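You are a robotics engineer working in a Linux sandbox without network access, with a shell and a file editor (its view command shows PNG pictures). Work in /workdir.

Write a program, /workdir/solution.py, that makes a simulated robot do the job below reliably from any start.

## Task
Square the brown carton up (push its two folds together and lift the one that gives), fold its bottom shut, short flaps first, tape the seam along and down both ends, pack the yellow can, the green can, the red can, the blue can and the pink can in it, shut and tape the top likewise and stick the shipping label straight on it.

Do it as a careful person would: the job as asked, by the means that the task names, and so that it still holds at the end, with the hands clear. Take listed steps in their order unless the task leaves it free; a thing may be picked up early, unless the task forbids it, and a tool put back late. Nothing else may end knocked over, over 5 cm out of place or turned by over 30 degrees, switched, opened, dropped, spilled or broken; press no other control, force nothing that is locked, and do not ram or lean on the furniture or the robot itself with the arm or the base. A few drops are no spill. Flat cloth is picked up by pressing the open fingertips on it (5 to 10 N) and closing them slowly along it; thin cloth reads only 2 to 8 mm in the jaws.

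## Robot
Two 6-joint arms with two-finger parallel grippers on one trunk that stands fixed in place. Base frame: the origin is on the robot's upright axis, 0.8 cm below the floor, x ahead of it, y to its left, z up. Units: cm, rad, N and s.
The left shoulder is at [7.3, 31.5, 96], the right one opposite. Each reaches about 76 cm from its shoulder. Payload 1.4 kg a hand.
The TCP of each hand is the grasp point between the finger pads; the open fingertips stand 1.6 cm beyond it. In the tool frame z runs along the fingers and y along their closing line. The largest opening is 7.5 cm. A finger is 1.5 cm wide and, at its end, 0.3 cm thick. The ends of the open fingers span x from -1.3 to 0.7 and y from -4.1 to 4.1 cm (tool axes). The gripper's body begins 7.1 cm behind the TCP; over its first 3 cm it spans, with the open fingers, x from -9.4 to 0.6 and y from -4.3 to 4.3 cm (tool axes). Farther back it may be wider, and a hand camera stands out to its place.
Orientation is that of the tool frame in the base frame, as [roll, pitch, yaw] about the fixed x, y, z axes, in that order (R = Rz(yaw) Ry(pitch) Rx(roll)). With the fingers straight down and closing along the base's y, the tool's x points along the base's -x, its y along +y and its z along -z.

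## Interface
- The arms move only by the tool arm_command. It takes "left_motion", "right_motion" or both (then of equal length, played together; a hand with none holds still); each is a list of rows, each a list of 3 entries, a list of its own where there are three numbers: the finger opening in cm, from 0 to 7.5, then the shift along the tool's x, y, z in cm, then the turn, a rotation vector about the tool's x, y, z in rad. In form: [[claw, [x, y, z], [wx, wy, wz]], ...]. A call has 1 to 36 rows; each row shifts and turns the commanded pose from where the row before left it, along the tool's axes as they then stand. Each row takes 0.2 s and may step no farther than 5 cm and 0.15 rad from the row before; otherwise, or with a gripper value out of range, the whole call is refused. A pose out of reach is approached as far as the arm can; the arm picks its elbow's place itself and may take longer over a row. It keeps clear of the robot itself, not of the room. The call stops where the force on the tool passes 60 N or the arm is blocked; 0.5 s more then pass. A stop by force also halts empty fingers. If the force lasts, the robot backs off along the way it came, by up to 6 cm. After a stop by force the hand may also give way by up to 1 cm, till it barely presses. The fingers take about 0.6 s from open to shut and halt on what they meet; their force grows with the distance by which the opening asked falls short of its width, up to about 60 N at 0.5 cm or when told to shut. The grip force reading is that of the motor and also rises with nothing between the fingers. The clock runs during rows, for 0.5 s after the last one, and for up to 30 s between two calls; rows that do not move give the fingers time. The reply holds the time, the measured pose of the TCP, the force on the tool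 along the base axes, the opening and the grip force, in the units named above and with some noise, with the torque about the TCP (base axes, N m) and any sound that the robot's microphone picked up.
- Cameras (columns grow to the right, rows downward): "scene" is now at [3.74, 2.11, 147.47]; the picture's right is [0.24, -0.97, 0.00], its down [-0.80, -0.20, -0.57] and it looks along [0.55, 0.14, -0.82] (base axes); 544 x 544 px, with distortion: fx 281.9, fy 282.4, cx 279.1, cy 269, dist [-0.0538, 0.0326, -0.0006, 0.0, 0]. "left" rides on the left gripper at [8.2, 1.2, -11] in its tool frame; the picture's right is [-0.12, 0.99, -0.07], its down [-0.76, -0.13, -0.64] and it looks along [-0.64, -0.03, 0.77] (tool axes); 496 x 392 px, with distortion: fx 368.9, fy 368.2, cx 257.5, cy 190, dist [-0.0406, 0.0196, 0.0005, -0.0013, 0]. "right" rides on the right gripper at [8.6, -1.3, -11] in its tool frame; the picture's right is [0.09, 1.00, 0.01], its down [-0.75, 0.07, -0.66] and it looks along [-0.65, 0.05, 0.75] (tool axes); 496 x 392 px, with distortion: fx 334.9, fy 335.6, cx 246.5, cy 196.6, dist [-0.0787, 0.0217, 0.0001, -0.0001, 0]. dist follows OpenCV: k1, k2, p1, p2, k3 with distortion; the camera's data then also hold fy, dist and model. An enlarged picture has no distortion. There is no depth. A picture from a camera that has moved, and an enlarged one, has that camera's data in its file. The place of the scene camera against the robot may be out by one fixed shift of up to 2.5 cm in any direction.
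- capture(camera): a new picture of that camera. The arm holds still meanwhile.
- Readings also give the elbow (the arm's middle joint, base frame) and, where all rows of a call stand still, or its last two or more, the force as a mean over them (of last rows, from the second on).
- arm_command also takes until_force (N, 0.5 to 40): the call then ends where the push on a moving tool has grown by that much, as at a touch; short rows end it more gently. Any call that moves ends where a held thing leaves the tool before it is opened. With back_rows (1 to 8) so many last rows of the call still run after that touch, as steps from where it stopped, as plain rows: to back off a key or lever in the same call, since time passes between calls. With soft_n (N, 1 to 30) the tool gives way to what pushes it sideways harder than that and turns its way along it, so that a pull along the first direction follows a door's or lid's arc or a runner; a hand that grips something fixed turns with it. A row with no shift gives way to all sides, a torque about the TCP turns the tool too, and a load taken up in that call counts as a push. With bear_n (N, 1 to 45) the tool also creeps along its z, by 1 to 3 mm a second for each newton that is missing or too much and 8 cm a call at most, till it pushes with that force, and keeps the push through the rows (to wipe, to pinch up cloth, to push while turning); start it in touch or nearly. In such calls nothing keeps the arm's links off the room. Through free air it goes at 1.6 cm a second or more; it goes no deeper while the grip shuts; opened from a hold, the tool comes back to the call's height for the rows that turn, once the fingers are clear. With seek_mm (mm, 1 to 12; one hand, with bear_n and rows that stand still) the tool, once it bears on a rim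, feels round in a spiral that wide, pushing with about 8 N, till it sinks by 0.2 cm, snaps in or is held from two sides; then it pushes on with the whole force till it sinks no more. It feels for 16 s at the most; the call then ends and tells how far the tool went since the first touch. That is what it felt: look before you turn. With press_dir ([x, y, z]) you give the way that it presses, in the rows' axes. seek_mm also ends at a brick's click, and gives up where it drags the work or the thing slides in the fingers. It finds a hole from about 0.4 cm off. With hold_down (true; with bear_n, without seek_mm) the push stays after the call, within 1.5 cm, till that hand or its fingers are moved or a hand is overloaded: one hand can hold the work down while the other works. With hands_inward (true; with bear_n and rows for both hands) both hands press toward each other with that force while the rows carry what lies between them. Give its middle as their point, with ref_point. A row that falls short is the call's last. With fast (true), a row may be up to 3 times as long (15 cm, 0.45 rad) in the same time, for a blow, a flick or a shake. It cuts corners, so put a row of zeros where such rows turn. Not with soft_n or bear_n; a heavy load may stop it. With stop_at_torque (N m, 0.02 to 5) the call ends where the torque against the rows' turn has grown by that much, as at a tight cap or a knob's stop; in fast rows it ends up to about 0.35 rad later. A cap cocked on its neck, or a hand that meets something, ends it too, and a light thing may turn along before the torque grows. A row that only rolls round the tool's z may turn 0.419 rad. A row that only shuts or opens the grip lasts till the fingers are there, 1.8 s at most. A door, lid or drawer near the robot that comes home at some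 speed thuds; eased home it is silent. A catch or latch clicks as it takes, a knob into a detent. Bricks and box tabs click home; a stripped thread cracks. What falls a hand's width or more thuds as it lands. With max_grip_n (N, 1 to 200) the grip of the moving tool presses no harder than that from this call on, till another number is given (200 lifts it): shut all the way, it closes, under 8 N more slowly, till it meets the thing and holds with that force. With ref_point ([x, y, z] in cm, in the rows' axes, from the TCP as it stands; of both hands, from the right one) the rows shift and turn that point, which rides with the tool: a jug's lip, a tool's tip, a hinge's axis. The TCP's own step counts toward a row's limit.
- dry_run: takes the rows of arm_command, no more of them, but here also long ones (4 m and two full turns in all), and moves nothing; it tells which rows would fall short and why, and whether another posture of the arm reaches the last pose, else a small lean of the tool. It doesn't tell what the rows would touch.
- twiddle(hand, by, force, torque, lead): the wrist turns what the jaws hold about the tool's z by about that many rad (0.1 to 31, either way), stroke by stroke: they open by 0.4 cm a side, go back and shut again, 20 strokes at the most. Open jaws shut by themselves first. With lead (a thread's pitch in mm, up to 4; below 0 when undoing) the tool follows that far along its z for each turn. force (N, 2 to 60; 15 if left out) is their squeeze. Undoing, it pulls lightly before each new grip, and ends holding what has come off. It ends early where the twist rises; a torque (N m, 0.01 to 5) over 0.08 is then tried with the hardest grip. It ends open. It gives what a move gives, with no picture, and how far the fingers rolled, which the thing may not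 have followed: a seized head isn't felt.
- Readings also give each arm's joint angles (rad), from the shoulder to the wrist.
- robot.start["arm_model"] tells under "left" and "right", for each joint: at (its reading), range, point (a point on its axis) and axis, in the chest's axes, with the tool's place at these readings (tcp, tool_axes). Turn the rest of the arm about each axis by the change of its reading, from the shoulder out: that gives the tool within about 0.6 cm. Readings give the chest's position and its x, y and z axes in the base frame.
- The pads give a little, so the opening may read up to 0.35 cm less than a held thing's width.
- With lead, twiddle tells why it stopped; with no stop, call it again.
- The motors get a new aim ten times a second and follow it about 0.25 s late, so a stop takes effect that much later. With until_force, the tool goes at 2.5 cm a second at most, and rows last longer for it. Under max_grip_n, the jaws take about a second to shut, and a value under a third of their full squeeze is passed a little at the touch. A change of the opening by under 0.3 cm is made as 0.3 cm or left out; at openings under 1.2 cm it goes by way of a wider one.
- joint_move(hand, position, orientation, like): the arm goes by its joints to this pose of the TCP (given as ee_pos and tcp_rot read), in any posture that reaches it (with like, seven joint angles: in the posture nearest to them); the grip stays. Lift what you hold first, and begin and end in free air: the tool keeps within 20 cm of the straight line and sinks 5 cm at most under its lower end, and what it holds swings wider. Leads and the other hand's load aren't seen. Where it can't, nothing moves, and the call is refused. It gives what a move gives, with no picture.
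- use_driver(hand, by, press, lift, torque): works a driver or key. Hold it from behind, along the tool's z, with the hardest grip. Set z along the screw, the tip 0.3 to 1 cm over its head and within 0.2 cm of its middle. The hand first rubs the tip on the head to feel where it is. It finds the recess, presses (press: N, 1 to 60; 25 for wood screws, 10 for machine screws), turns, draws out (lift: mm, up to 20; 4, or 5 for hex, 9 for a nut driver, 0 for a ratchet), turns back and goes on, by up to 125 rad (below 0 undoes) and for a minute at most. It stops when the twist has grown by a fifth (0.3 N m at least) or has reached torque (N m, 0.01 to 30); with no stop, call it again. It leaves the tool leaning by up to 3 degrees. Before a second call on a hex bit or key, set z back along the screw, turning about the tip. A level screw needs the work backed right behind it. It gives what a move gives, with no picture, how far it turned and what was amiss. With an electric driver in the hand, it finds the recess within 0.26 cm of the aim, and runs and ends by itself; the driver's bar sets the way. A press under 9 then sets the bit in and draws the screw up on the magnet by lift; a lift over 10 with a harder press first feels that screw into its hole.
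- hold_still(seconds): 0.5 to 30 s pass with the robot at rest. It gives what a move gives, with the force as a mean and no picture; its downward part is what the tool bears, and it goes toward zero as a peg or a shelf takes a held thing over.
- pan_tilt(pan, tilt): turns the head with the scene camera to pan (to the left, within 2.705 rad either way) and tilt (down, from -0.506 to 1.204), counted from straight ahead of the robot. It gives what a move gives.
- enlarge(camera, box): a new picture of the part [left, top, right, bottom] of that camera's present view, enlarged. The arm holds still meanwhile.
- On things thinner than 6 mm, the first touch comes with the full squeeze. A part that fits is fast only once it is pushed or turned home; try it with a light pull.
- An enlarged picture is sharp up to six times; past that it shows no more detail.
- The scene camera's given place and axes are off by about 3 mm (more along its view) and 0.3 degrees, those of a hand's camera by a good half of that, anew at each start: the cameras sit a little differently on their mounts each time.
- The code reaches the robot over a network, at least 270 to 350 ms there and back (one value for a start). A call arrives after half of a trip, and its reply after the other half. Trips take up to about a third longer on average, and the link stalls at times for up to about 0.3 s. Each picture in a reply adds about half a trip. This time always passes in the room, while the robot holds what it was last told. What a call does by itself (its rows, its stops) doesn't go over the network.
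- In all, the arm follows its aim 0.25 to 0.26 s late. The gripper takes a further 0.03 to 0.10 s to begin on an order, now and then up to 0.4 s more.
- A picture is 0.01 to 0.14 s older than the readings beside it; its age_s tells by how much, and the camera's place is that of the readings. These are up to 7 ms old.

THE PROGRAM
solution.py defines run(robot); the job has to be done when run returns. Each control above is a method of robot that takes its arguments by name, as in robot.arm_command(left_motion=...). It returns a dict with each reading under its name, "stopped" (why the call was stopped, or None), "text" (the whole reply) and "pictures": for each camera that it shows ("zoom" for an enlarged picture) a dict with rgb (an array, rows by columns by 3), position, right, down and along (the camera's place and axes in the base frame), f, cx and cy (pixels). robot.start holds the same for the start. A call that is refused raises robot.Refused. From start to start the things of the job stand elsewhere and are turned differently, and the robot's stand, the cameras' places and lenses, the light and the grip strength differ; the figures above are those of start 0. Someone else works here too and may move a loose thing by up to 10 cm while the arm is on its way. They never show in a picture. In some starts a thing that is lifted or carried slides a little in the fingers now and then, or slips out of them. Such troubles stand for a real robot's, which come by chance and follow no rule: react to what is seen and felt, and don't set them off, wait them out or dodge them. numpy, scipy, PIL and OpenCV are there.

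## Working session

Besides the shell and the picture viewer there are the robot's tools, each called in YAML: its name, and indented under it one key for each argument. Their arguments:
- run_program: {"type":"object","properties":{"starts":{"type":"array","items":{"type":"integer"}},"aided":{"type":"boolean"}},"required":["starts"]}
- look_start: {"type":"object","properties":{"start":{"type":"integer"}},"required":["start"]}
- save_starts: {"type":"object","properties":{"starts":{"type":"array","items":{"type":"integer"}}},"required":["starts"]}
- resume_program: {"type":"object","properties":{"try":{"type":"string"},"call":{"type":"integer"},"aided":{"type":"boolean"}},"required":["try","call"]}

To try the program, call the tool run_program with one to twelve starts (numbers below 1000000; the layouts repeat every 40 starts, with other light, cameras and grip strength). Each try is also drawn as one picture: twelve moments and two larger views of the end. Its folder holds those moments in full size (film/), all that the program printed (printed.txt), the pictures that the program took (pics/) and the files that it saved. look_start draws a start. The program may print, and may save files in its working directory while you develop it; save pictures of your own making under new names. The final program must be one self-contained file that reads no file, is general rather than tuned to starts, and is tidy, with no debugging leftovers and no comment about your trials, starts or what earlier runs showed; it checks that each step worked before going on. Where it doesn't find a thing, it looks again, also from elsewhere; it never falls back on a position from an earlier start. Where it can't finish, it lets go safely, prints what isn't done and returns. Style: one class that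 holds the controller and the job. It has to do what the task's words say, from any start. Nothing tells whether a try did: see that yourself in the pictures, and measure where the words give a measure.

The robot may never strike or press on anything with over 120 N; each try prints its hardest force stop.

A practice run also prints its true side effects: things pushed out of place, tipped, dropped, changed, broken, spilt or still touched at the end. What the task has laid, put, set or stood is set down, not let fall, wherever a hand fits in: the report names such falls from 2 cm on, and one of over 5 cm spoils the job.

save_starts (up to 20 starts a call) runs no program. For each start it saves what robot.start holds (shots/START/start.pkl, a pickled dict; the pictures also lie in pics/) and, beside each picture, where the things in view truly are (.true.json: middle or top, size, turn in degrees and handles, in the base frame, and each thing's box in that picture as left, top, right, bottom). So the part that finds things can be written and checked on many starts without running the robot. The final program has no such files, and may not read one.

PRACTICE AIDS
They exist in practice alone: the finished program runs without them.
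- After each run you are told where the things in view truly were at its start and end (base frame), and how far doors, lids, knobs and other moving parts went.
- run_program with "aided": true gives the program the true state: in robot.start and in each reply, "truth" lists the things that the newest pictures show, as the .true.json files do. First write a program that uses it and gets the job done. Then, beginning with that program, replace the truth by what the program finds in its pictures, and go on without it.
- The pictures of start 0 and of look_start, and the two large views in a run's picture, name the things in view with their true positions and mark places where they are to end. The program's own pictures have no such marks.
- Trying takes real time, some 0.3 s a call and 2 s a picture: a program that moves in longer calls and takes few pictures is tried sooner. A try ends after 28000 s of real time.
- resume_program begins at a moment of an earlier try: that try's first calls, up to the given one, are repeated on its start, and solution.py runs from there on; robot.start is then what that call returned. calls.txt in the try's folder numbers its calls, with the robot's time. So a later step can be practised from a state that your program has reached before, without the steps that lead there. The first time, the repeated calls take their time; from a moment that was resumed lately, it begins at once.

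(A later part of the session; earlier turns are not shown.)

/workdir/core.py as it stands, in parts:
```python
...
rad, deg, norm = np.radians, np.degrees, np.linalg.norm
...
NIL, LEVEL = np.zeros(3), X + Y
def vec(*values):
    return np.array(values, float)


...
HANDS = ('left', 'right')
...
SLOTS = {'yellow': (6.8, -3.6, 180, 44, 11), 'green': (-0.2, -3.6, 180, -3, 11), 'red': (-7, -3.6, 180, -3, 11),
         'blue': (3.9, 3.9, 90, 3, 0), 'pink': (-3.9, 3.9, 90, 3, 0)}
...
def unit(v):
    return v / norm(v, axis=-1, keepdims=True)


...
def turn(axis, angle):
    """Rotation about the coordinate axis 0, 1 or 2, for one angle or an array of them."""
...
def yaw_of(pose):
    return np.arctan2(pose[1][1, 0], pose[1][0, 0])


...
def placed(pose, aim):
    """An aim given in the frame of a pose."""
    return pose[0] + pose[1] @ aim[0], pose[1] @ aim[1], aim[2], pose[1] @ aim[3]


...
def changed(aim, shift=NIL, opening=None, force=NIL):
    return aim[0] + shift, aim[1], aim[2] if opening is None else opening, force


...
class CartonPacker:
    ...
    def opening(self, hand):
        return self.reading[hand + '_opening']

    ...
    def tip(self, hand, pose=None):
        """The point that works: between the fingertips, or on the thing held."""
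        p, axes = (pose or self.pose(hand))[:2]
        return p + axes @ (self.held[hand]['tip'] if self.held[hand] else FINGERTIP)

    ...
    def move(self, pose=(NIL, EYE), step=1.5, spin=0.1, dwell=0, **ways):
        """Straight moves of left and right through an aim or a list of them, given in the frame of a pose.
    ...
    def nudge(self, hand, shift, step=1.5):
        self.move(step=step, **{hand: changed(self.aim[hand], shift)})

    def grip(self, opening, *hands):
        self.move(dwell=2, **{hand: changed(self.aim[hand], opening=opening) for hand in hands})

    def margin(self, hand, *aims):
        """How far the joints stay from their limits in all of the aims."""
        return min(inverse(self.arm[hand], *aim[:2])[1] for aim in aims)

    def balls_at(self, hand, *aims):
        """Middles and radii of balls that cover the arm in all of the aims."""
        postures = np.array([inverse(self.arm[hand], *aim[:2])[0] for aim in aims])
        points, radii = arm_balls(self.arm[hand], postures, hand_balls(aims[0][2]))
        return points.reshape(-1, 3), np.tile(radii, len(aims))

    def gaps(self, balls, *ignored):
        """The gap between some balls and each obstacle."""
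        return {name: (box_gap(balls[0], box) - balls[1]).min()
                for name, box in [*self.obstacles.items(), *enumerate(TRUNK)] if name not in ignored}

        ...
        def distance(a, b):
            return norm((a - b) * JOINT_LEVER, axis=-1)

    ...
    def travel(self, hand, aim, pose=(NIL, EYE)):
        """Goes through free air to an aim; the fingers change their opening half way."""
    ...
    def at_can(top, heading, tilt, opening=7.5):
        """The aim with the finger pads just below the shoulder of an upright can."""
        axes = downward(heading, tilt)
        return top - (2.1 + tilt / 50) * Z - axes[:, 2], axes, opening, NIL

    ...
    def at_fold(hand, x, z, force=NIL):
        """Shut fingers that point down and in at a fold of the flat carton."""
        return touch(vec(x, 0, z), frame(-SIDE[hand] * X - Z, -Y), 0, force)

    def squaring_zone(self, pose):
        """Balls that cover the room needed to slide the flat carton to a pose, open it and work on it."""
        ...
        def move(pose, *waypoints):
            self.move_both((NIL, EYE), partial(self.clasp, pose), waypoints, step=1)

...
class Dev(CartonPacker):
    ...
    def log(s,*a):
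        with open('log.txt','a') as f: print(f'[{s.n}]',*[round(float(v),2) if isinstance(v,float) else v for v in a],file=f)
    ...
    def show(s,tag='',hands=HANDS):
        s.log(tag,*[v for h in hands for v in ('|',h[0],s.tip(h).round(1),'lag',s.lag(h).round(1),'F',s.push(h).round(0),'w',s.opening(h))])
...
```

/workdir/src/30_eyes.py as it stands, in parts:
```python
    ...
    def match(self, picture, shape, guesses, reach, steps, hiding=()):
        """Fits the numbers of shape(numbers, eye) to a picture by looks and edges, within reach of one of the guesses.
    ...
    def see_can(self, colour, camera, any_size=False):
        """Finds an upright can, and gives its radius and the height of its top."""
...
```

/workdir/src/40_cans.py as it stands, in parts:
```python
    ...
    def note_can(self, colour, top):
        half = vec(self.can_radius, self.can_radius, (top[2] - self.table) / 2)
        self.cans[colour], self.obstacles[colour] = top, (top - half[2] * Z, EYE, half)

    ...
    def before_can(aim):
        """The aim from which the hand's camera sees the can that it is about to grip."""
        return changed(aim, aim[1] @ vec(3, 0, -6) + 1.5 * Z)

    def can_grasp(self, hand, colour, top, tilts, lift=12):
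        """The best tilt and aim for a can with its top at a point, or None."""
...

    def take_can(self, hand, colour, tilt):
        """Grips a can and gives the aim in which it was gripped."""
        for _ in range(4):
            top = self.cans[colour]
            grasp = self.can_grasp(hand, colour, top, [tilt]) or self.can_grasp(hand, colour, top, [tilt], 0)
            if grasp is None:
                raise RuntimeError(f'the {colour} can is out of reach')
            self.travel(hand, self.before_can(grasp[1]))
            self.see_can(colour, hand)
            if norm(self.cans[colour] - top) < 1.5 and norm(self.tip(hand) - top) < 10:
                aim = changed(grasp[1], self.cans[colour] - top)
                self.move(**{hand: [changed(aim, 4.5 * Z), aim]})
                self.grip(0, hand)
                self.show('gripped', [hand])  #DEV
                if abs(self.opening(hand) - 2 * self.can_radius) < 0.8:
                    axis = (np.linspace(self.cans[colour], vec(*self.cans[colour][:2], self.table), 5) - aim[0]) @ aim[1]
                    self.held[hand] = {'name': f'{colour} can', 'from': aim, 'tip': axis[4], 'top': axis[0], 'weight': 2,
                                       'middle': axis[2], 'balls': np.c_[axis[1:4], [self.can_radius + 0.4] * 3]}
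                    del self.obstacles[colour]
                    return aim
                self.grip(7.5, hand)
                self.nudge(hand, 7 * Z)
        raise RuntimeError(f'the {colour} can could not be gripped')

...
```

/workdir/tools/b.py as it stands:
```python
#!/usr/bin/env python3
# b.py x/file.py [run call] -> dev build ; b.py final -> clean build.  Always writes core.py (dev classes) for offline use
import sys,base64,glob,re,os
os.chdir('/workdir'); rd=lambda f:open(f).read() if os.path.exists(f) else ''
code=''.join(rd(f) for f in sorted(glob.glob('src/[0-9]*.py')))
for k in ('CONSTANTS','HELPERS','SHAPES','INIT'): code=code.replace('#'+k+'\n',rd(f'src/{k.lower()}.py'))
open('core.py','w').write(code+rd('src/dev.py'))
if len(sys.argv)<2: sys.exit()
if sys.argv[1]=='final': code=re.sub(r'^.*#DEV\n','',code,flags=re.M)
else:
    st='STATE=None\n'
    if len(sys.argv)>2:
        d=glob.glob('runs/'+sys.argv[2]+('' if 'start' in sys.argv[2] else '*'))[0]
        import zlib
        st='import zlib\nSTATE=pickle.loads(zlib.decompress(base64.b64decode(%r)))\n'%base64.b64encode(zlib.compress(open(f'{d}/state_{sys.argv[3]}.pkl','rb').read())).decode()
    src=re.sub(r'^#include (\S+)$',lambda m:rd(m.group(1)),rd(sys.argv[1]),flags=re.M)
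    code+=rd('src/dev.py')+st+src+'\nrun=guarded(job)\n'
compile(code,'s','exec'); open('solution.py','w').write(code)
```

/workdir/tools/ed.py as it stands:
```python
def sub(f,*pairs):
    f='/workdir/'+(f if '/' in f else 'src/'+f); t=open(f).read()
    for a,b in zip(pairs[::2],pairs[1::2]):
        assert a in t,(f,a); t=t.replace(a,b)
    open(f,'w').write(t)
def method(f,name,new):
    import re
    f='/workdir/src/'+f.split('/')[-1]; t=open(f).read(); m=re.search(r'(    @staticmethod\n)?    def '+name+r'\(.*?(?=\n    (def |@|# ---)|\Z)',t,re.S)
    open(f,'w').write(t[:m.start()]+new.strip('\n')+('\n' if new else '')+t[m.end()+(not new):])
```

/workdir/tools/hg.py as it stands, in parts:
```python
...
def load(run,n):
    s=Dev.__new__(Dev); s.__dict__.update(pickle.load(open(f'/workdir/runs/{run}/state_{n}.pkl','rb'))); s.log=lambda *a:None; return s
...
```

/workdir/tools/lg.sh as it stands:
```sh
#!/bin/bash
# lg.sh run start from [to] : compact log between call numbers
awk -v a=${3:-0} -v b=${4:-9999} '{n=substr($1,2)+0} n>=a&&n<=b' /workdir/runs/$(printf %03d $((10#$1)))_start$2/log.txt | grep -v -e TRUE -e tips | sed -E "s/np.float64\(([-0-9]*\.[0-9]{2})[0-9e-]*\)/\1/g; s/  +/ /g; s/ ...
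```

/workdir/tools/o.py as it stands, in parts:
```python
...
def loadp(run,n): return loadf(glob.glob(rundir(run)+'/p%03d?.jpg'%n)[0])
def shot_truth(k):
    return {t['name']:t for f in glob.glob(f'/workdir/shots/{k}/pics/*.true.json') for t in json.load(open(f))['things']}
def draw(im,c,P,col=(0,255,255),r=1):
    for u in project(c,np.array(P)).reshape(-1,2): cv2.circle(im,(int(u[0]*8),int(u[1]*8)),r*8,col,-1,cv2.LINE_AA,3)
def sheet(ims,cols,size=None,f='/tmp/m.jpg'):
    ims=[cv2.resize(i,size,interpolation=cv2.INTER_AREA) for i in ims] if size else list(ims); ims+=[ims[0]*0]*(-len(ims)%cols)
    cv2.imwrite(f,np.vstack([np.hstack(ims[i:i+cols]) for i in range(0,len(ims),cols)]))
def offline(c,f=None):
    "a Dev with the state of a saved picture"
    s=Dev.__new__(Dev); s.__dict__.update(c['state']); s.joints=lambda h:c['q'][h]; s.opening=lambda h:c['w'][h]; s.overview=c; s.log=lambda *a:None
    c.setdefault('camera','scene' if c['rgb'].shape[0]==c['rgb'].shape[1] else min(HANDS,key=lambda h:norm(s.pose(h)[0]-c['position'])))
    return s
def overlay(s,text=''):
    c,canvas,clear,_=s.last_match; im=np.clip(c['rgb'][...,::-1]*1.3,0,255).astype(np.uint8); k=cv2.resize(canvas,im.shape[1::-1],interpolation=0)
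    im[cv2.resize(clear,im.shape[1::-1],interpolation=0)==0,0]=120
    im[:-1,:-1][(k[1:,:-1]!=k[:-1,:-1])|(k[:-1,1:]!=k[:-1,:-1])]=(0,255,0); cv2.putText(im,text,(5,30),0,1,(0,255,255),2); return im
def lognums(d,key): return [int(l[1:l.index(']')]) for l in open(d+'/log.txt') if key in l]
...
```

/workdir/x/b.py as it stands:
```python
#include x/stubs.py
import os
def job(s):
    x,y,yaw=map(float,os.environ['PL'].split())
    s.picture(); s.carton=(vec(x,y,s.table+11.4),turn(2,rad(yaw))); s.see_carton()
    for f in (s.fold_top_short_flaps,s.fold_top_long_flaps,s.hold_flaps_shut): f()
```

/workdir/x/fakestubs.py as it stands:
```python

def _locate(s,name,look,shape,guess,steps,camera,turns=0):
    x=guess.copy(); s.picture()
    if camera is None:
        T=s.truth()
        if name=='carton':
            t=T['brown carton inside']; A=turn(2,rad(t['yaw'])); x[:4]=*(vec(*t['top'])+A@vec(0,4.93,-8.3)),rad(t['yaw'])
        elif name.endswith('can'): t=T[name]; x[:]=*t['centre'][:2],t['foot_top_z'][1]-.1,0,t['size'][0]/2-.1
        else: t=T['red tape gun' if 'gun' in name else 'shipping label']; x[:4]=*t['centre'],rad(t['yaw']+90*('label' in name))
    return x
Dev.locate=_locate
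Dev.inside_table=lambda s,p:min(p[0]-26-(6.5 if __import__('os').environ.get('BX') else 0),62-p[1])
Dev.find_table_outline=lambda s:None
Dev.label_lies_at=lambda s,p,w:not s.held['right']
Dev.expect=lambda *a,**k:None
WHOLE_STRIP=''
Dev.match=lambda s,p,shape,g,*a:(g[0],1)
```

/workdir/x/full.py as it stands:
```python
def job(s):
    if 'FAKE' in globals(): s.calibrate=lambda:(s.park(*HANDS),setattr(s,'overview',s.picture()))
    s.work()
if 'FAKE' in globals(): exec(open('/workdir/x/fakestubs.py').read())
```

View /workdir/runs/100_start176/film.png

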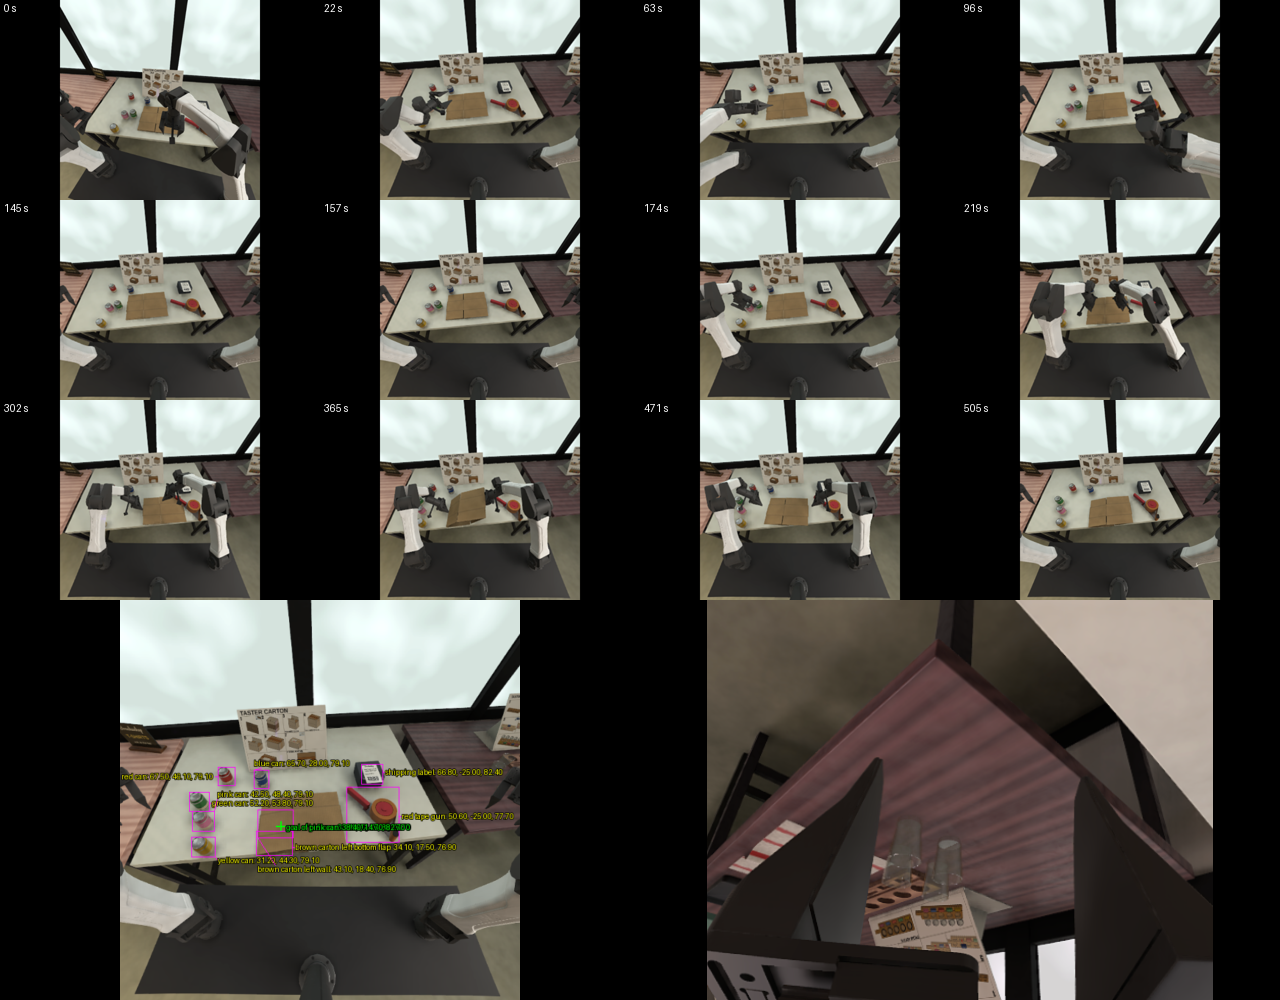

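```bash
cd /workdir && cat tools/o.py | head -40; cat tools/hg.py | head -20
```

```text
import sys,glob,os; sys.path.insert(0,'/workdir'); os.environ['OMP_NUM_THREADS']='1'
from core import *
def rundir(r=None): return sorted(glob.glob('/workdir/runs/*'),key=os.path.getmtime)[-1] if r is None else glob.glob('/workdir/runs/'+str(r).zfill(3)+('' if 'start' in str(r) else '_*'))[0]
def loadf(f):
    c=pickle.load(open(f[:-4]+'.pkl','rb')); c['rgb']=cv2.imread(f)[...,::-1].copy(); t=os.path.dirname(f)+'/truth_'+os.path.basename(f)[1:-5]+'.json'
    c['truth']={a['name']:a for a in json.load(open(t))} if os.path.exists(t) else {}; return c
def loadp(run,n): return loadf(glob.glob(rundir(run)+'/p%03d?.jpg'%n)[0])
def shot_truth(k):
    return {t['name']:t for f in glob.glob(f'/workdir/shots/{k}/pics/*.true.json') for t in json.load(open(f))['things']}
def draw(im,c,P,col=(0,255,255),r=1):
    for u in project(c,np.array(P)).reshape(-1,2): cv2.circle(im,(int(u[0]*8),int(u[1]*8)),r*8,col,-1,cv2.LINE_AA,3)
def sheet(ims,cols,size=None,f='/tmp/m.jpg'):
    ims=[cv2.resize(i,size,interpolation=cv2.INTER_AREA) for i in ims] if size else list(ims); ims+=[ims[0]*0]*(-len(ims)%cols)
    cv2.imwrite(f,np.vstack([np.hstack(ims[i:i+cols]) for i in range(0,len(ims),cols)]))
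def offline(c,f=None):
    "a Dev with the state of a saved picture"
    s=Dev.__new__(Dev); s.__dict__.update(c['state']); s.joints=lambda h:c['q'][h]; s.opening=lambda h:c['w'][h]; s.overview=c; s.log=lambda *a:None
    c.setdefault('camera','scene' if c['rgb'].shape[0]==c['rgb'].shape[1] else min(HANDS,key=lambda h:norm(s.pose(h)[0]-c['position'])))
    return s
def overlay(s,text=''):
    c,canvas,clear,_=s.last_match; im=np.clip(c['rgb'][...,::-1]*1.3,0,255).astype(np.uint8); k=cv2.resize(canvas,im.shape[1::-1],interpolation=0)
    im[cv2.resize(clear,im.shape[1::-1],interpolation=0)==0,0]=120
    im[:-1,:-1][(k[1:,:-1]!=k[:-1,:-1])|(k[:-1,1:]!=k[:-1,:-1])]=(0,255,0); cv2.putText(im,text,(5,30),0,1,(0,255,255),2); return im
def lognums(d,key): return [int(l[1:l.index(']')]) for l in open(d+'/log.txt') if key in l]
def cshape(s):
    def shape(x,eye):
        p,axes=pose_of(x)
        if s.stance!='lying': return carton_shape((p, axes), p[2] - s.table, x[4], x[5:], eye, 'red' not in s.obstacles)
        rim = turn(1, -rad(x[4])) @ X * WIDTH / 2 + vec(0, -HEIGHT / 2, BOARD / 2)
        return carton_shape((p + axes @ rim, axes @ turn(0, np.pi / 2)), HEIGHT + FLAP, x[4], x[5:], eye)
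    return shape
import sys; sys.path.insert(0,"/workdir/tools"); from selfit import *
XF=np.load('/workdir/tools/selfit.npy')
def load(run,n):
    s=Dev.__new__(Dev); s.__dict__.update(pickle.load(open(f'/workdir/runs/{run}/state_{n}.pkl','rb'))); s.log=lambda *a:None; return s
def both(s,pose,l,r):
    "gap of commanded poses: ball model, pair, fitted model; margins"
    A=[placed(pose,a) for a in (l,r)]; C=[(*s.lead(h,a),a[2]) for h,a in zip(HANDS,A)]
    g=G(*C); i,j=np.unravel_index(g.argmin(),g.shape)
    return round(g.min(),1),N[i]+'-'+N[j],round(gaps(XF,pack([C]))[0][1:,1:].min(),1),*[round(s.margin(h,a),2) for h,a in zip(HANDS,A)]
```

```bash
cd /workdir && python3 tools/b.py x/full.py; cat > /tmp/a.py <<'EOF'
import sys; sys.path.insert(0,"/workdir/tools"); from hg import *
s=load('100_start176',105)
print(s.bench,s.gun[0],deg(yaw_of(s.gun)))
for x in (-3,-1,1,3):
  for yaw in (-105,-97,-90,-83):
    o=[]
    for y in (14,18,20,22,24):
        pose=(s.bench+vec(x,y,0),turn(2,rad(yaw)))
        g=s.gaps(s.squaring_zone(pose),'table','carton',*SLOTS)
        m=min(s.margin(hand, placed(pose, s.at_fold(hand, x_, 3))) for hand, x_ in zip(HANDS, (-11, 27)))
        o.append('%5.1f/%.2f'%(min(g.values()),m))
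    print(x,yaw,*o)
EOF
python3 /tmp/a.py; W=170 tools/lg.sh 100 176 | sed -n 76,110p | grep -v "spill\|short\|place\|room" | cut -c1-150
```

```text
[43.4   0.   74.57] [ 48.66 -25.47  77.47] -111.53171886449137
-3 -105  -1.2/0.29  -0.5/0.17  -0.5/0.11  -0.5/0.05  -0.5/-0.03
-3 -97  -0.5/0.50  -0.5/0.38  -0.5/0.32  -0.5/0.25  -0.5/0.18
-3 -90  -1.6/0.69  -0.5/0.55  -0.5/0.49  -0.5/0.42  -0.5/0.35
-3 -83  -1.2/0.75  -0.5/0.73  -0.5/0.66  -0.5/0.59  -0.5/0.52
-1 -105  -1.5/0.20  -0.5/0.08  -0.5/0.01  -0.5/-0.08  -0.5/-0.19
-1 -97  -1.8/0.44  -0.5/0.32  -0.5/0.25  -0.5/0.18  -0.5/0.11
-1 -90  -1.2/0.64  -0.5/0.51  -0.5/0.44  -0.5/0.37  -0.5/0.30
-1 -83  -1.3/0.71  -0.8/0.69  -0.8/0.62  -0.7/0.55  -0.5/0.48
1 -105  -1.1/0.08  -0.5/-0.08  -0.5/-0.23  -0.5/-0.29  -0.5/-0.31
1 -97  -1.7/0.37  -0.5/0.24  -0.5/0.17  -0.5/0.09  -0.5/0.00
1 -90  -1.6/0.58  -0.7/0.45  -0.5/0.38  -0.5/0.31  -0.5/0.23
1 -83  -2.1/0.58  -1.7/0.58  -1.0/0.57  -0.5/0.51  -0.5/0.43
3 -105  -1.7/-0.18  -0.5/-0.24  -0.5/-0.26  -0.5/-0.28  -0.5/-0.33
3 -97  -1.6/0.28  -0.5/0.13  -0.5/0.05  -0.5/-0.06  -0.5/-0.24
3 -90  -1.7/0.52  -0.8/0.38  -0.8/0.31  -0.7/0.23  -0.5/0.15
3 -83  -2.4/0.37  -2.1/0.38  -2.1/0.37  -0.9/0.35  -0.5/0.33
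[169] seated | l [44.3 25.6 76] lag [-0.5 -2.8 0.9] F [-0 -0 -1] w 0.0 | r [44.3 -4.6 78.2] lag [-0.7 2.8 1.5] F [0 0 -0] w 0.0
[171] lifted 3.4 | l [43.6 24.3 76] lag [-1.1 -4.1 1] F [1 4 -1] w 0.0 | r [44 -0.1 87.4] lag [-0.9 2.3 0.2] F [0 -0 -1] w 0.0
[172] 104 | l [43.8 25.9 75.3] lag [-0.9 -2.5 0.2] F [0 4 0] w 0.0 | r [44.1 11.8 88.9] lag [-0.7 0.6 -1.6] F [-0 -0 0] w 0.0
[177] see carton [44.5 3.8 75.5 -84 -3 0 0 0 0] 0.95 T lw2
[177] TROUBLE the carton does not stay open
[186] SEARCH carton
[188] see carton [44.5 3.7 75.5 -84 -3 0 0 0 0] 0.94 T 
[189] see carton [44.5 3.9 75.5 -84 -3 0 0 0 0] 0.94 T 
[189] CP lay_carton_open t 325.4
[192] see carton [44.5 3.9 75.5 -84 -3 0 0 0 0] 0.93 T lw2
[197] see carton [42.2 17.7 75.5 -91 -3 0 0 0 0] 0.93 T lw2
[200] see carton [42.2 17.8 75.5 -91 -3 0 0 0 0] 0.97 T lw2
[201] expect a hand does not get down to its fold [-0.1 0.1 0.2] [-0.3 -0.1 -0]
[201] level 75.08 {'left': 0.09, 'right': -0.09}
[204] seated | l [42.4 27.7 75.4] lag [-0 -0.6 0.2] F [-0 -7 -2] w 0.0 | r [42.2 -7.6 75.2] lag [0.3 -0 0.8] F [0 11 -2] w 0.0
[206] lifted 5.9 | l [41.9 26.4 75.3] lag [-0.5 -1.8 0.2] F [0 -2 1] w 0.0 | r [41.5 -0.8 86.3] lag [-0.4 1.8 0.3] F [0 2 -1] w 0.0
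[206] TROUBLE the fold does not give
[212] TEXT heard: thud
[215] SEARCH carton
[217] see carton [51.6 -7.2 75.1 -134 -3 0 0 0 0] 0.96 T tilt 12
[218] see carton [51.5 -7.1 75.1 -134 -3 0 0 0 0] 0.96 T tilt 12
[218] CP lay_carton_open t 384.2
[219] LEANT 14.81
[221] see carton [51.6 -6.9 75.1 -133 -3 0 0 0 0] 0.91 T fb1 lw10 tilt 12
[222] LEANT 12.6
[223] LEANT 12.55
```

```bash
cd /workdir && cat > /tmp/a.py <<'EOF'
import sys; sys.path.insert(0,"/workdir/tools"); from hg import *; from o import *
P=[]
for k in range(40):
    T=shot_truth(k); P+=[(k,*t['centre'][:2]) for n,t in T.items() if n.endswith(' can')]
for d in sorted(glob.glob('/workdir/runs/08[4-9]*')+glob.glob('/workdir/runs/09[05]*')+glob.glob('/workdir/runs/100*')):
    fs=sorted(glob.glob(d+'/truth_0[0-9]*.json'))
    if fs:
        T={}
        for f in fs[:3]: T|={a['name']:a for a in json.load(open(f))}
        P+=[(int(d.split('start')[1]),*t['centre'][:2]) for n,t in T.items() if n.endswith(' can')]
P=np.array(P); dl=norm(P[:,1:]-(6,30),axis=1); dr=norm(P[:,1:]-(6,-30),axis=1); d=np.minimum(dl,dr)
print(len(P),len(set(P[:,0])))
for i in np.argsort(-d)[:14]: print(P[i],P[i,0]%40,round(dl[i],1),round(dr[i],1))
print('near',[(P[i],round(dl[i])) for i in np.argsort(dl)[:4]])
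print('right',[(P[i],round(dl[i])) for i in np.argsort(P[:,2])[:8]])
s=load('100_start185',lognums('/workdir/runs/100_start185','pack_can red')[0])
for R in (62,66,68,70,72,74,76):
    top=vec(6+R,30,82)
    print(R,[ (t,round(s.margin('left',s.at_can(top,0,t),changed(s.at_can(top,0,t),3*Z)),2),round(min(s.gaps(s.balls_at('left',s.at_can(top,0,t)))['table'],9),1)) for t in (55,63,70,76,82)])
EOF
python3 /tmp/a.py | sed 's/np.float64//g; s/array//g'; W=150 tools/lg.sh 100 185 | grep -A12 "CP pack_can red" | head -16
```

```text
559 87
[25.  77.4 32.1] 25.0 71.4 94.6
[185.   77.4  32.1] 25.0 71.4 94.6
[95.  68.6  0. ] 15.0 69.4 69.4
[15.  68.6  0. ] 15.0 69.4 69.4
[95.  68.6  0. ] 15.0 69.4 69.4
[55.  68.6  0. ] 15.0 69.4 69.4
[95.  68.6  0. ] 15.0 69.4 69.4
[30.  69.1  6.7] 30.0 67.3 73.0
[190.   69.1   6.7] 30.0 67.3 73.0
[147.   69.4  -7.7] 27.0 73.8 67.2
[27.  69.3 -7.8] 27.0 73.7 67.1
[148.   67.1  -2.8] 28.0 69.3 66.9
[28.  67.1 -2.8] 28.0 69.3 66.9
[27.  66.6  4.2] 27.0 65.9 69.6
near [(([ 1. , 21.4, 27.7]), 16), (([81. , 21.4, 27.6]), 16), (([41. , 21.4, 27.6]), 16), (([81. , 21.4, 27.6]), 16)]
right [(([  2. ,  47.8, -27.7]), 71), (([  2. ,  59.4, -13.3]), 69), (([26. , 63.5, -8. ]), 69), (([186. ,  63.5,  -8. ]), 69), (([27. , 69.3, -7.8]), 74), (([147. ,  69.4,  -7.7]), 74), (([51. , 60.9, -5.7]), 65), (([131. ,  60.9,  -5.7]), 65)]
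62 [(55, (-2.58), (2.7)), (63, (-2.8), (1.4)), (70, (-2.98), (0.5)), (76, (-3.12), (-0.2)), (82, (-3.24), (-0.7))]
66 [(55, (-2.98), (2.7)), (63, (-3.2), (1.5)), (70, (-3.38), (0.6)), (76, (-3.52), (0.0)), (82, (-3.64), (-0.5))]
68 [(55, (-3.18), (2.7)), (63, (-3.4), (1.5)), (70, (-3.58), (0.7)), (76, (-3.72), (0.1)), (82, (-3.84), (-0.3))]
70 [(55, (-3.38), (2.7)), (63, (-3.6), (1.5)), (70, (-3.78), (0.7)), (76, (-3.92), (0.2)), (82, (-4.04), (-0.2))]
72 [(55, (-3.58), (2.7)), (63, (-3.8), (1.6)), (70, (-3.98), (0.8)), (76, (-4.12), (0.3)), (82, (-4.24), (-0.1))]
74 [(55, (-3.78), (2.7)), (63, (-4.0), (1.6)), (70, (-4.18), (0.8)), (76, (-4.32), (0.4)), (82, (-4.44), (0.0))]
76 [(55, (-3.98), (2.6)), (63, (-4.2), (1.6)), (70, (-4.38), (0.9)), (76, (-4.52), (0.4)), (82, (-4.64), (0.1))]
[318] CP pack_can red t 657.7
[320] see red can [80.4 31.7 82.4 0 2.79] 0.77 off [3 -0.4 0.3 -0]
[320] TROUBLE the red can is out of reach
[328] SEARCH carton
[330] see carton [39.8 8.8 84.9 -18 91 0 0 -1 0] 0.97 T 
[330] spill 0.0
[331] see carton [61.4 1.6 84.9 -8 90 -210 47 -4 15] 0.82 T 
[331] spill 0.17
[332] see carton [61.7 5.5 84.9 -3 91 -210 47 -1 14] 0.89 T 
[332] spill 0.19
[333] see carton [39.8 8.8 84.9 -18 91 0 0 -1 0] 0.97 T 
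[333] CP pack_can red t 676.2
[333] TROUBLE there is no free spot for the red can
[340] SEARCH carton
[342] see carton [40 8.8 84.9 -18 92 -1 1 -2 1] 0.98 T 
[342] spill 0.0
```

```bash
cd /workdir && cat > /tmp/a.py <<'EOF'
import sys; sys.path.insert(0,"/workdir/tools"); from hg import *; from o import *
c=loadp('100_start185',320); s=offline(c); print(s.cans['red'],c['truth']['red can']['centre'],c['q']['left'],c['position'],s.tip('left'))
s.picture=lambda *a,**k:c; s.seen=lambda *a:print(a); s.see_can('red','left'); im=overlay(s)
t=c['truth']['red can']; draw(im,c,[vec(*t['centre'][:2],t['foot_top_z'][1])],r=3)
sheet([im],1)
s=load('100_start185',318)
for R in (66,68,70,72,74,76):
    top=vec(6+R,30,82)
    print(R,[ (t,round(s.margin('left',s.at_can(top,np.pi,t),changed(s.at_can(top,np.pi,t),3*Z)),2),round(min(s.gaps(s.balls_at('left',s.at_can(top,np.pi,t)))['table'],9),1)) for t in (55,63,70,76,82)])
EOF
rm -f /tmp/m.jpg; python3 /tmp/a.py | sed 's/np.float64//g; s/array//g'; W=150 tools/lg.sh 100 185 | grep  "see red"
```

```text
[77.06 32.31 82.43] [77.4, 32.1, 77.7] [-0.04  0.96  1.54 -0.43  1.54 -0.02] [55.62 33.63 78.14] [70.45 32.17 79.73]
('red can', ([80.42, 31.69, 82.43,  0.  ,  2.79]), 0.7709403852821399)
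66 [(55, (0.61), (3.1)), (63, (0.86), (0.8)), (70, (0.88), (-1.2)), (76, (0.69), (-2.9)), (82, (0.5), (-4.5))]
68 [(55, (0.41), (3.1)), (63, (0.66), (0.8)), (70, (0.81), (-1.2)), (76, (0.76), (-2.9)), (82, (0.58), (-4.5))]
70 [(55, (0.21), (3.1)), (63, (0.46), (0.8)), (70, (0.61), (-1.2)), (76, (0.7), (-2.9)), (82, (0.66), (-4.5))]
72 [(55, (0.01), (3.1)), (63, (0.26), (0.8)), (70, (0.41), (-1.2)), (76, (0.5), (-2.9)), (82, (0.54), (-4.5))]
74 [(55, (-0.19), (3.0)), (63, (0.06), (0.8)), (70, (0.21), (-1.2)), (76, (0.3), (-2.9)), (82, (0.35), (-4.5))]
76 [(55, (-0.39), (3.0)), (63, (-0.14), (0.8)), (70, (0.01), (-1.2)), (76, (0.1), (-2.9)), (82, (0.15), (-4.5))]
[93] see red can [77.1 32.3 82.1 0 2.65] 0.8 off [-0.3 0.2 -0 -0.1]
[94] see red can [41.1 -22.6 82.1 0 2.65] 0.05 off [-36.3 -54.7 -0 -0.1]
[101] see red can [77.3 32.4 81.8 0 2.69] 0.82 off [-0.1 0.3 -0.3 -0.1]
[320] see red can [80.4 31.7 82.4 0 2.79] 0.77 off [3 -0.4 0.3 -0]
```

View /tmp/m.jpg

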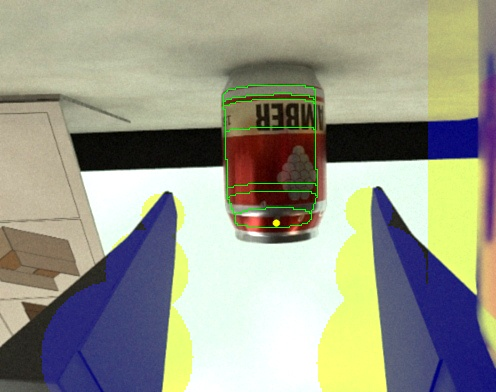

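```bash
cd /workdir && cat > /tmp/a.py <<'EOF'
import sys,re; sys.path.insert(0,"/workdir/tools"); from o import *
R=[]
for d in sorted(glob.glob('/workdir/runs/095*')+glob.glob('/workdir/runs/100*')):
    for l in open(d+'/log.txt'):
        m=re.match(r'\[(\d+)\] see (\w+) can \[(.*?)\] (\S+) off \[(.*?)\]',l)
        if not m: continue
        f=glob.glob(d+'/p%03d[lr].pkl'%int(m[1]))
        if not f: continue
        c=pickle.load(open(f[0],'rb')); x=vec(*map(float,m[3].split()))[:3]; off=vec(*map(float,m[5].split()))[:3]
        v=x-c['position']; u=unit(v*LEVEL); prior=c['state']['cans'][m[2]]-(x-off)
        R.append((deg(np.arctan2(-v[2],norm(v[:2]))),off@u,off@np.cross(Z,u),prior@u,prior@np.cross(Z,u),float(m[4])))
R=np.array(R); R=R[abs(R[:,3:5]).max(1)<3]
for lo,hi in ((-30,-5),(-5,5),(5,20),(20,35),(35,90)):
    r=R[(R[:,0]>=lo)&(R[:,0]<hi)]
    if len(r): print(lo,hi,len(r),'mean',r[:,1:5].mean(0),'sd',r[:,1:5].std(0),'max',abs(r[:,1:5]).max(0),'share',r[:,5].min())
EOF
python3 /tmp/a.py
```

```text
-30 -5 7 mean [ 2.44 -0.11  0.75  0.04] sd [1.   0.51 1.57 1.01] max [3.14 0.9  2.81 2.03] share 0.63
-5 5 7 mean [ 1.12 -0.01  0.58  0.3 ] sd [0.61 0.66 0.3  0.79] max [1.95 0.94 1.06 1.84] share 0.76
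5 20 27 mean [0.98 0.09 0.81 0.18] sd [0.78 0.52 0.79 0.97] max [2.24 1.12 2.03 2.91] share 0.59
20 35 22 mean [ 0.82 -0.08  0.4   0.03] sd [0.88 0.34 0.84 0.47] max [2.38 0.76 2.34 1.1 ] share 0.51
35 90 115 mean [0.37 0.04 0.11 0.15] sd [0.59 0.58 0.73 0.84] max [1.77 1.55 1.72 2.82] share 0.26
```

```bash
cd /workdir && cat > /tmp/e.py <<'EOF'
import sys; sys.path.insert(0,'tools')
from ed import *
method('src/40_cans.py','take_can','''    def see_can_from(self, hand):
        """Gives how far the can is from where it was thought to be. A level view tells little of its distance."""
        top, ahead = self.cans[colour], self.aim[hand][1][:, 2] * LEVEL
        self.see_can(colour, hand)
        shift = self.cans[colour] - top
        if norm(shift) > 4:
            self.see_can(colour, 'scene')
        else:
            self.note_can(colour, top + shift - ahead * (shift @ ahead))
        return self.cans[colour] - top

    def take_can(self, hand, colour, tilt):
        """Grips a can and gives the aim in which it was gripped."""
        for _ in range(4):
            top = self.cans[colour]
            grasp = self.can_grasp(hand, colour, top, [tilt]) or self.can_grasp(hand, colour, top, [tilt], 0)
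            if grasp is None:
                raise RuntimeError(f'the {colour} can is out of reach')
            self.travel(hand, self.before_can(grasp[1]))
            shift = self.see_can_from(hand)
            if norm(shift) < 1.5 and norm(self.tip(hand) - top) < 10:
                aim, top = changed(grasp[1], shift), top + shift
                self.move(**{hand: [changed(aim, 4.5 * Z), aim]})
                self.grip(0, hand)
                self.show('gripped', [hand])  #DEV
                if abs(self.opening(hand) - 2 * self.can_radius) < 0.8:
                    axis = (np.linspace(top, vec(*top[:2], self.table), 5) - aim[0]) @ aim[1]
                    self.held[hand] = {'name': f'{colour} can', 'from': aim, 'top': axis[0], 'middle': axis[2],
                                       'tip': axis[4], 'balls': np.c_[axis[1:4], [self.can_radius + 0.4] * 3],
                                       'weight': 2}
                    del self.obstacles[colour]
                    return aim
                self.grip(7.5, hand)
                self.nudge(hand, 7 * Z)
        raise RuntimeError(f'the {colour} can could not be gripped')
''')
EOF
python3 /tmp/e.py; W=160 tools/lg.sh 100 191 | grep -v "spill\|see [a-z]* can\|gripped\|SEARCH" | awk '/CP lay_carton_open/{p=1} p' | grep -v "short \[\|see carton.* 2 0 0 0 0" | head -75
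```

```text
[103] CP lay_carton_open t 149.4
[103] place [40 8 72.31] -97.0 {'leaflet': 1.6, 'gun roll': 1.5, 'green': -3.1, 'red': -0.8, 'blue': 0.8}
[141] room -3.52 6.48
[141] place [40 8 72.31] -97.0 {'gun roll': 1.5}
[151] room -3.52 5.56
[151] place [40 8 72.31] -97.0 {'gun roll': 1.5}
[161] room -2.94 5.32
[161] place [40 8 72.31] -97.0 {'gun roll': 1.5}
[171] room -2.94 5.21
[171] TROUBLE the flat carton does not slide
[183] CP lay_carton_open t 310.1
[183] place [40 8 72.31] -97.0 {'gun roll': 1.5}
[193] room -2.13 4.96
[193] place [40 8 72.31] -97.0 {'gun roll': 1.5}
[203] room -2.87 4.59
[203] place [40 8 72.31] -97.0 {'gun roll': 1.5}
[213] room -2.68 4.39
[213] place [40 8 72.31] -97.0 {'gun roll': 1.5}
[223] room -1.84 4.05
[223] TROUBLE the flat carton does not slide
[235] CP lay_carton_open t 398.9
[235] place [40 8 72.31] -97.0 {'gun roll': 1.5}
[245] room -1.46 3.23
[245] place [40 8 72.31] -97.0 {'gun roll': 1.5}
[255] room -1.3 2.72
[255] place [40 8 72.31] -97.0 {'gun roll': 1.5}
[265] room -1.13 2.47
[265] place [40 8 72.31] -97.0 {'gun roll': 1.5}
[275] room -0.59 2.3
[275] TROUBLE the flat carton does not slide
[287] CP lay_carton_open t 485.6
[287] place [40 8 72.31] -97.0 {'gun roll': 1.5}
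[297] room -0.38 2.15
[297] place [40 8 72.31] -97.0 {'gun roll': 1.5}
[307] room -0.24 2.06
[307] place [40 8 72.31] -97.0 {'gun roll': 1.5}
[317] room 0.3 1.98
[317] CP room t 537.5
[321] expect a hand does not get down to its fold [0 -0.1 1.4] [-0.3 0 1.3]
[321] level 73.14 {'left': 0.02, 'right': -0.02}
[324] seated | l [43.2 18.4 73.4] lag [0.2 -0.3 0.2] F [-1 -8 -3] w 0.0 | r [38.9 -16.9 73.9] lag [-0.2 -0 -0] F [1 9 -1] w 0.0
[326] lifted 3.1 | l [43.1 18.4 73.4] lag [0.1 -0.3 0.3] F [-1 -8 -3] w 0.0 | r [39.4 -11.7 85] lag [-0.2 0.3 0.6] F [2 9 -4] w 0.0
[327] 104 | l [43.2 18.5 73.4] lag [0.2 -0.1 0.2] F [-1 -3 -3] w 0.0 | r [41.1 2.3 87.9] lag [0 0.7 0.2] F [0 2 -4] w 0.0
[332] see carton [40.7 4.4 73.1 -97 56 0 0 0 0] 0.98 T lw55
[332] CP stand_carton_up t 571.5
[335] see carton [40.8 4.4 73.1 -97 56 0 0 0 0] 0.95 T lw55
[342] see carton [39 -1.1 91.7 -72 56 0 0 0 0] 0.89 T bb2 lw57
[342] CP true_carton_up t 595.7
[345] see carton [39.1 -1.1 91.7 -72 56 0 0 0 0] 0.93 T bb2 lw57
[353] see carton [38.8 -0.2 91.7 -89 89 0 0 0 0] 0.94 T bb1 lw88
[353] CP fold_bottom_short_flaps t 618.7
[356] see carton [38.8 -0.3 91.7 -88 88 0 0 0 0] 0.91 T bb1 bt1 lw88
[366] see carton [38.7 0.5 91.7 -90 88 0 0 -3 -3] 0.93 T bb-2 fb-1 lw81
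[367] expect a short flap does not fold [2 -1.3 4.4] [2.9 -0.8 4]
[368] TROUBLE a short flap does not fold
[379] see carton [40.1 -1.6 91.7 -88 87 30 22 -2 -2] 0.95 T rb26
[380] see carton [40 -40.9 91.7 -47 88 95 49 102 102] 0.01 T rb26
[381] see carton [40.1 -1.6 91.7 -88 87 30 23 -2 -2] 0.95 T rb26
[381] CP fold_bottom_short_flaps t 675.3
[384] see carton [40 -1.7 91.7 -88 86 29 27 -2 -2] 0.92 T bb-2 bt8 fb-1 lb32 lw85 rb26
[394] see carton [40.1 -1.8 91.7 -90 83 28 23 -3 -3] 0.95 T bb-1 fb-4 lb31 lw82 rb26
[395] expect a short flap does not fold [1.6 -1.2 3.6] [1.9 0.9 3.6]
[396] TROUBLE a short flap does not fold
[407] see carton [40.7 -2.5 91.7 -86 84 35 32 -3 -4] 0.95 T rb36
[408] see carton [38.8 -42.1 91.7 -58 83 58 47 102 102] 0.01 T rb36
[409] see carton [40.7 -2.5 91.7 -86 84 35 33 -3 -4] 0.95 T rb36
[409] CP fold_bottom_short_flaps t 738.8
[411] see carton [40.6 -2.4 91.7 -85 85 35 32 -3 -4] 0.81 T bb-2 fb-4 ft-2 lb38 lw85 rb36
[417] see carton [38.9 -0.8 91.7 -90 85 35 31 -3 -4] 0.82 T bb-2 fb-2 ft-2 lb37 lw84 rb36
[420] see carton [38.9 -1.1 91.7 -93 85 35 36 -3 -4] 0.88 T bb-2 fb-2 ft-2 lb37 lw84 rb36
[430] see carton [38.7 -1.8 91.7 -94 84 33 33 -3 -3] 0.95 T bb-2 fb-3 lb36 lw83 rb36 rt-1
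[431] expect a short flap does not fold [1.3 -1.2 3.3] [1.8 1 3.4]
[432] TROUBLE a short flap does not fold
[432] FAILED | a short flap does not fold
[441] CP end t 816.3
```

```bash
cd /workdir && for d in runs/095* runs/100*; do echo -n "${d:5} "; awk '/CHECKPOINT fold_bottom_short/{p=1} p&&/see carton/{match($0,/\[[^]]*\] [01]\.[0-9]* T/); split(substr($0,RSTART+1),a," "); lw="90"; if (match($0,/lw[0-9]+/)) lw=substr($0,RSTART+2,RLENGTH-2); printf "%s/%s ", a[5],lw} p&&/splayed TRUE/{match($0,/lewa=[0-9]+/); printf "S(%s) ", substr($0,RSTART+5,RLENGTH-5)} p&&/expect/{print "|", $9,$10,$11,$12,$13,$14,$15,$16; exit} END{if(!p)print ""}' $d/log.txt; done; W=160 tools/lg.sh 100 191 133 152 | cut -c1-110
```

```text
095_start120 89./89 S(85) 87./86 | [-0. 0.2 0. ] [ 0.2 -0.4 -0.1]
095_start121 86./86 S(82) 86./84 | [-0.2 -0.4 -0.3] [-0.2 0.3 -0.3]  
095_start123 87./88 S(82) 86./84 | [-0.2 -0.3 -0.3] [-0.2 0.3 -0.4]  
095_start124 89./89 S(85) 88./86 | [-0.3 0. -0.3] [ 0.1 -0.2 -0.2] 
095_start127 87./87 S(82) 86./84 | [-0.3 -0.3 -0.3] [-0.2 0.5 -0.3]  
095_start130 87./87 S(83) 87./85 | [-0.3 -0.2 -0.2] [-0.3 0.4 -0.3]  
095_start131 86./87 S(81) 85./84 | [-0.3 -0.3 -0.3] [-0. 0.4 -0.2]  
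095_start139 89./88 S(85) 89./87 | [ 0. -0.4 -0.1] [-0.2 0.3 -0.2] 
095_start147 89./89 S(85) 89./87 | [-0.5 -0.5 -0.4] [-0.1 0.2 -0.3]  
095_start148 89./90 S(82) 87./84 | [ 0.1 -0.1 -0.2] [-0. 0.1 -0.2] 
100_start176 
100_start181 86./86 S(74) 83./76 | [-0.2 -0.4 -0.2] [-0.3 0.2 -0.2]  
100_start182 88./89 S(79) 87./82 | [-0.2 -0.3 -0.4] [ 0.1 0.2 -0.2] 
100_start183 86./86 S(74) 85./76 | [ 0.3 -0.5 0.3] [0.6 0.3 0.4] 
100_start184 87./87 S(76) 87./78 | [ 0.1 -0.4 0.1] [-0.1 -0.2 -0.3] 
100_start185 89./89 S(80) 86./83 | [ 0. -0.2 -0.3] [-0.2 -0.1 -0.5] 
100_start186 88./88 S(79) 88./82 | [-0.1 -0.2 -0.2] [-0.2 0. -0.3]  
100_start189 87./87 S(75) 86./78 | [-0.2 -0.3 -0.1] [-0.2 0.2 -0.4]  
100_start190 88./88 S(78) 86./81 | [-0.2 -0.1 -0.5] [ 0. 0. -0.3] 
100_start191 88./88 S(78) 88./81 | [ 2. -1.3 4.4] [ 2.9 -0.8 4.
[134] see carton [48.5 7.2 72.3 -107 2 0 0 0 0] 0.92 T lw2
[136] short [-5.6 0 -0] [-5.2 -1 -0]
[137] short [0 0.9 -0] [-0.4 -1.3 -0]
[138] short [0.2 0.9 -0] [0.2 -0.9 -0]
[141] see carton [46 9 72.3 -95 2 0 0 0 0] 0.88 T lw2
[141] room -3.52 6.48
[141] place [40 8 72.31] -97.0 {'gun roll': 1.5}
[144] see carton [46.1 8.8 72.3 -95 2 0 0 0 0] 0.93 T lw2
[146] short [-4.8 -0.3 -0] [-5.4 -0.9 -0]
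[147] short [-0.7 1 -0] [-0.6 -1.1 -0]
[148] short [0 1 -0] [0.3 -0.9 -0]
[151] see carton [45.4 8.6 72.3 -96 2 0 0 0 0] 0.89 T lw2
[151] room -3.52 5.56
[151] place [40 8 72.31] -97.0 {'gun roll': 1.5}
```

```bash
cd /workdir && cat > /tmp/a.py <<'EOF'
import sys,re; sys.path.insert(0,"/workdir/tools"); from o import *
V=lambda t:vec(*map(float,t.split()))
for d in sorted(glob.glob('/workdir/runs/095*')+glob.glob('/workdir/runs/100*')):
    out=[];sh=None;last=None;n=0
    for l in open(d+'/log.txt'):
        if m:=re.search(r'place \[(.*?)\] (\S+)',l): place=np.r_[V(m[1])[:2],float(m[2])]; tab=V(m[1])[2]
        if m:=re.search(r'see carton \[(.*?)\]',l):
            x=V(m[1])[[0,1,3]]
            if sh is not None:
                n+=1
                if n==1: out.append(f'want {(place-last).round(1)} got {(x-last).round(1)} lag {sh}')
                sh=None
            last=x
        if (m:=re.search(r'short \[(.*?)\] \[(.*?)\]',l)) and sh is None: sh=np.r_[V(m[1])[:2],V(m[2])[:2]]
        if m:=re.search(r'level (\S+)',l): print(d[-8:],n,'dz %.1f'%(float(m[1])-tab),*out); break
EOF
python3 /tmp/a.py | sed 's/  */ /g'
```

```text
start120 1 dz 0.1 want [-11.6 0. 16. ] got [-10.5 0.5 17. ] lag [-3.2 -0.7 -3.3 -1.1]
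start121 1 dz 0.3 want [ 3.3 10.8 -15. ] got [ 3.5 10.4 -16. ] lag [-0.2 1.8 0.6 1.9]
start123 1 dz 0.7 want [ -0.9 -7.4 -12. ] got [ -0.5 -7.3 -11. ] lag [-0.5 -1. -1. -1. ]
start124 1 dz 0.1 want [ -2.7 1. -23. ] got [ -1.6 0.5 -20. ] lag [-1.3 1.5 -4.1 0.7]
start127 1 dz 0.8 want [ -8.5 -2.5 -13. ] got [ -8. -2.2 -14. ] lag [-3.5 -0.4 -3.7 -0.6]
start130 1 dz 0.3 want [ 5.3 -0.4 1. ] got [ 5.5 -0.5 0. ] lag [ 1.1 -0.2 1.2 -0.1]
start131 1 dz 0.3 want [ 8.5 -7.8 -16. ] got [ 8.8 -7.8 -17. ] lag [ 1.2 -1.1 0.3 -1.1]
start139 1 dz 0.4 want [ -6.3 2.4 -10. ] got [ -5.7 2.8 -10. ] lag [-2.3 0.8 -3.6 0.6]
start147 2 dz -0.0 want [ -6.1 15.1 -24. ] got [ -5. 13.5 -26. ] lag [-1. 1.6 -1.8 1.2]
start148 1 dz 0.8 want [-5.6 10.7 6. ] got [-4.7 10.5 6. ] lag [-1.9 1.8 -1.3 1.4]
start176 3 dz 0.9 want [-4.7 -1.1 -6. ] got [-4.3 -1.7 -3. ] lag [-2. 0.5 -1.9 -1.3]
start181 1 dz 0.3 want [-3.8 3.8 -4. ] got [-3.3 3.8 -4. ] lag [-0.9 1. -1.5 0.6]
start182 1 dz 0.6 want [10.9 3.2 15. ] got [10.5 3.2 12. ] lag [2.5 0.7 3.1 0.6]
start183 1 dz 0.5 want [ -8.1 0.9 -11. ] got [-5.9 0.5 -5. ] lag [-3.6 1.1 -4.3 -0.1]
start184 1 dz 0.5 want [-2.8 6.3 11. ] got [-2.3 5.3 11. ] lag [-1.3 2.4 0. 2.7]
start185 1 dz 0.4 want [ -2.1 12.5 -16. ] got [ -1.4 12.2 -17. ] lag [-1.2 1.5 -0.8 1.3]
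start186 1 dz 0.8 want [-6.3 8. 7. ] got [-5.8 7.7 7. ] lag [-2.1 1.6 -1.8 1.6]
start189 1 dz 0.2 want [-3.1 7. -1. ] got [-2.6 6.4 -1. ] lag [-0.8 1.5 -0.7 1.1]
start190 1 dz 0.8 want [ -0.3 10.8 -16. ] got [ 0.4 10.8 -16. ] lag [-0.9 1. -0.7 0.5]
start191 15 dz 0.8 want [-8.5 0.8 10. ] got [-2.5 1.8 12. ] lag [-5.6 0. -5.2 -1. ]
```

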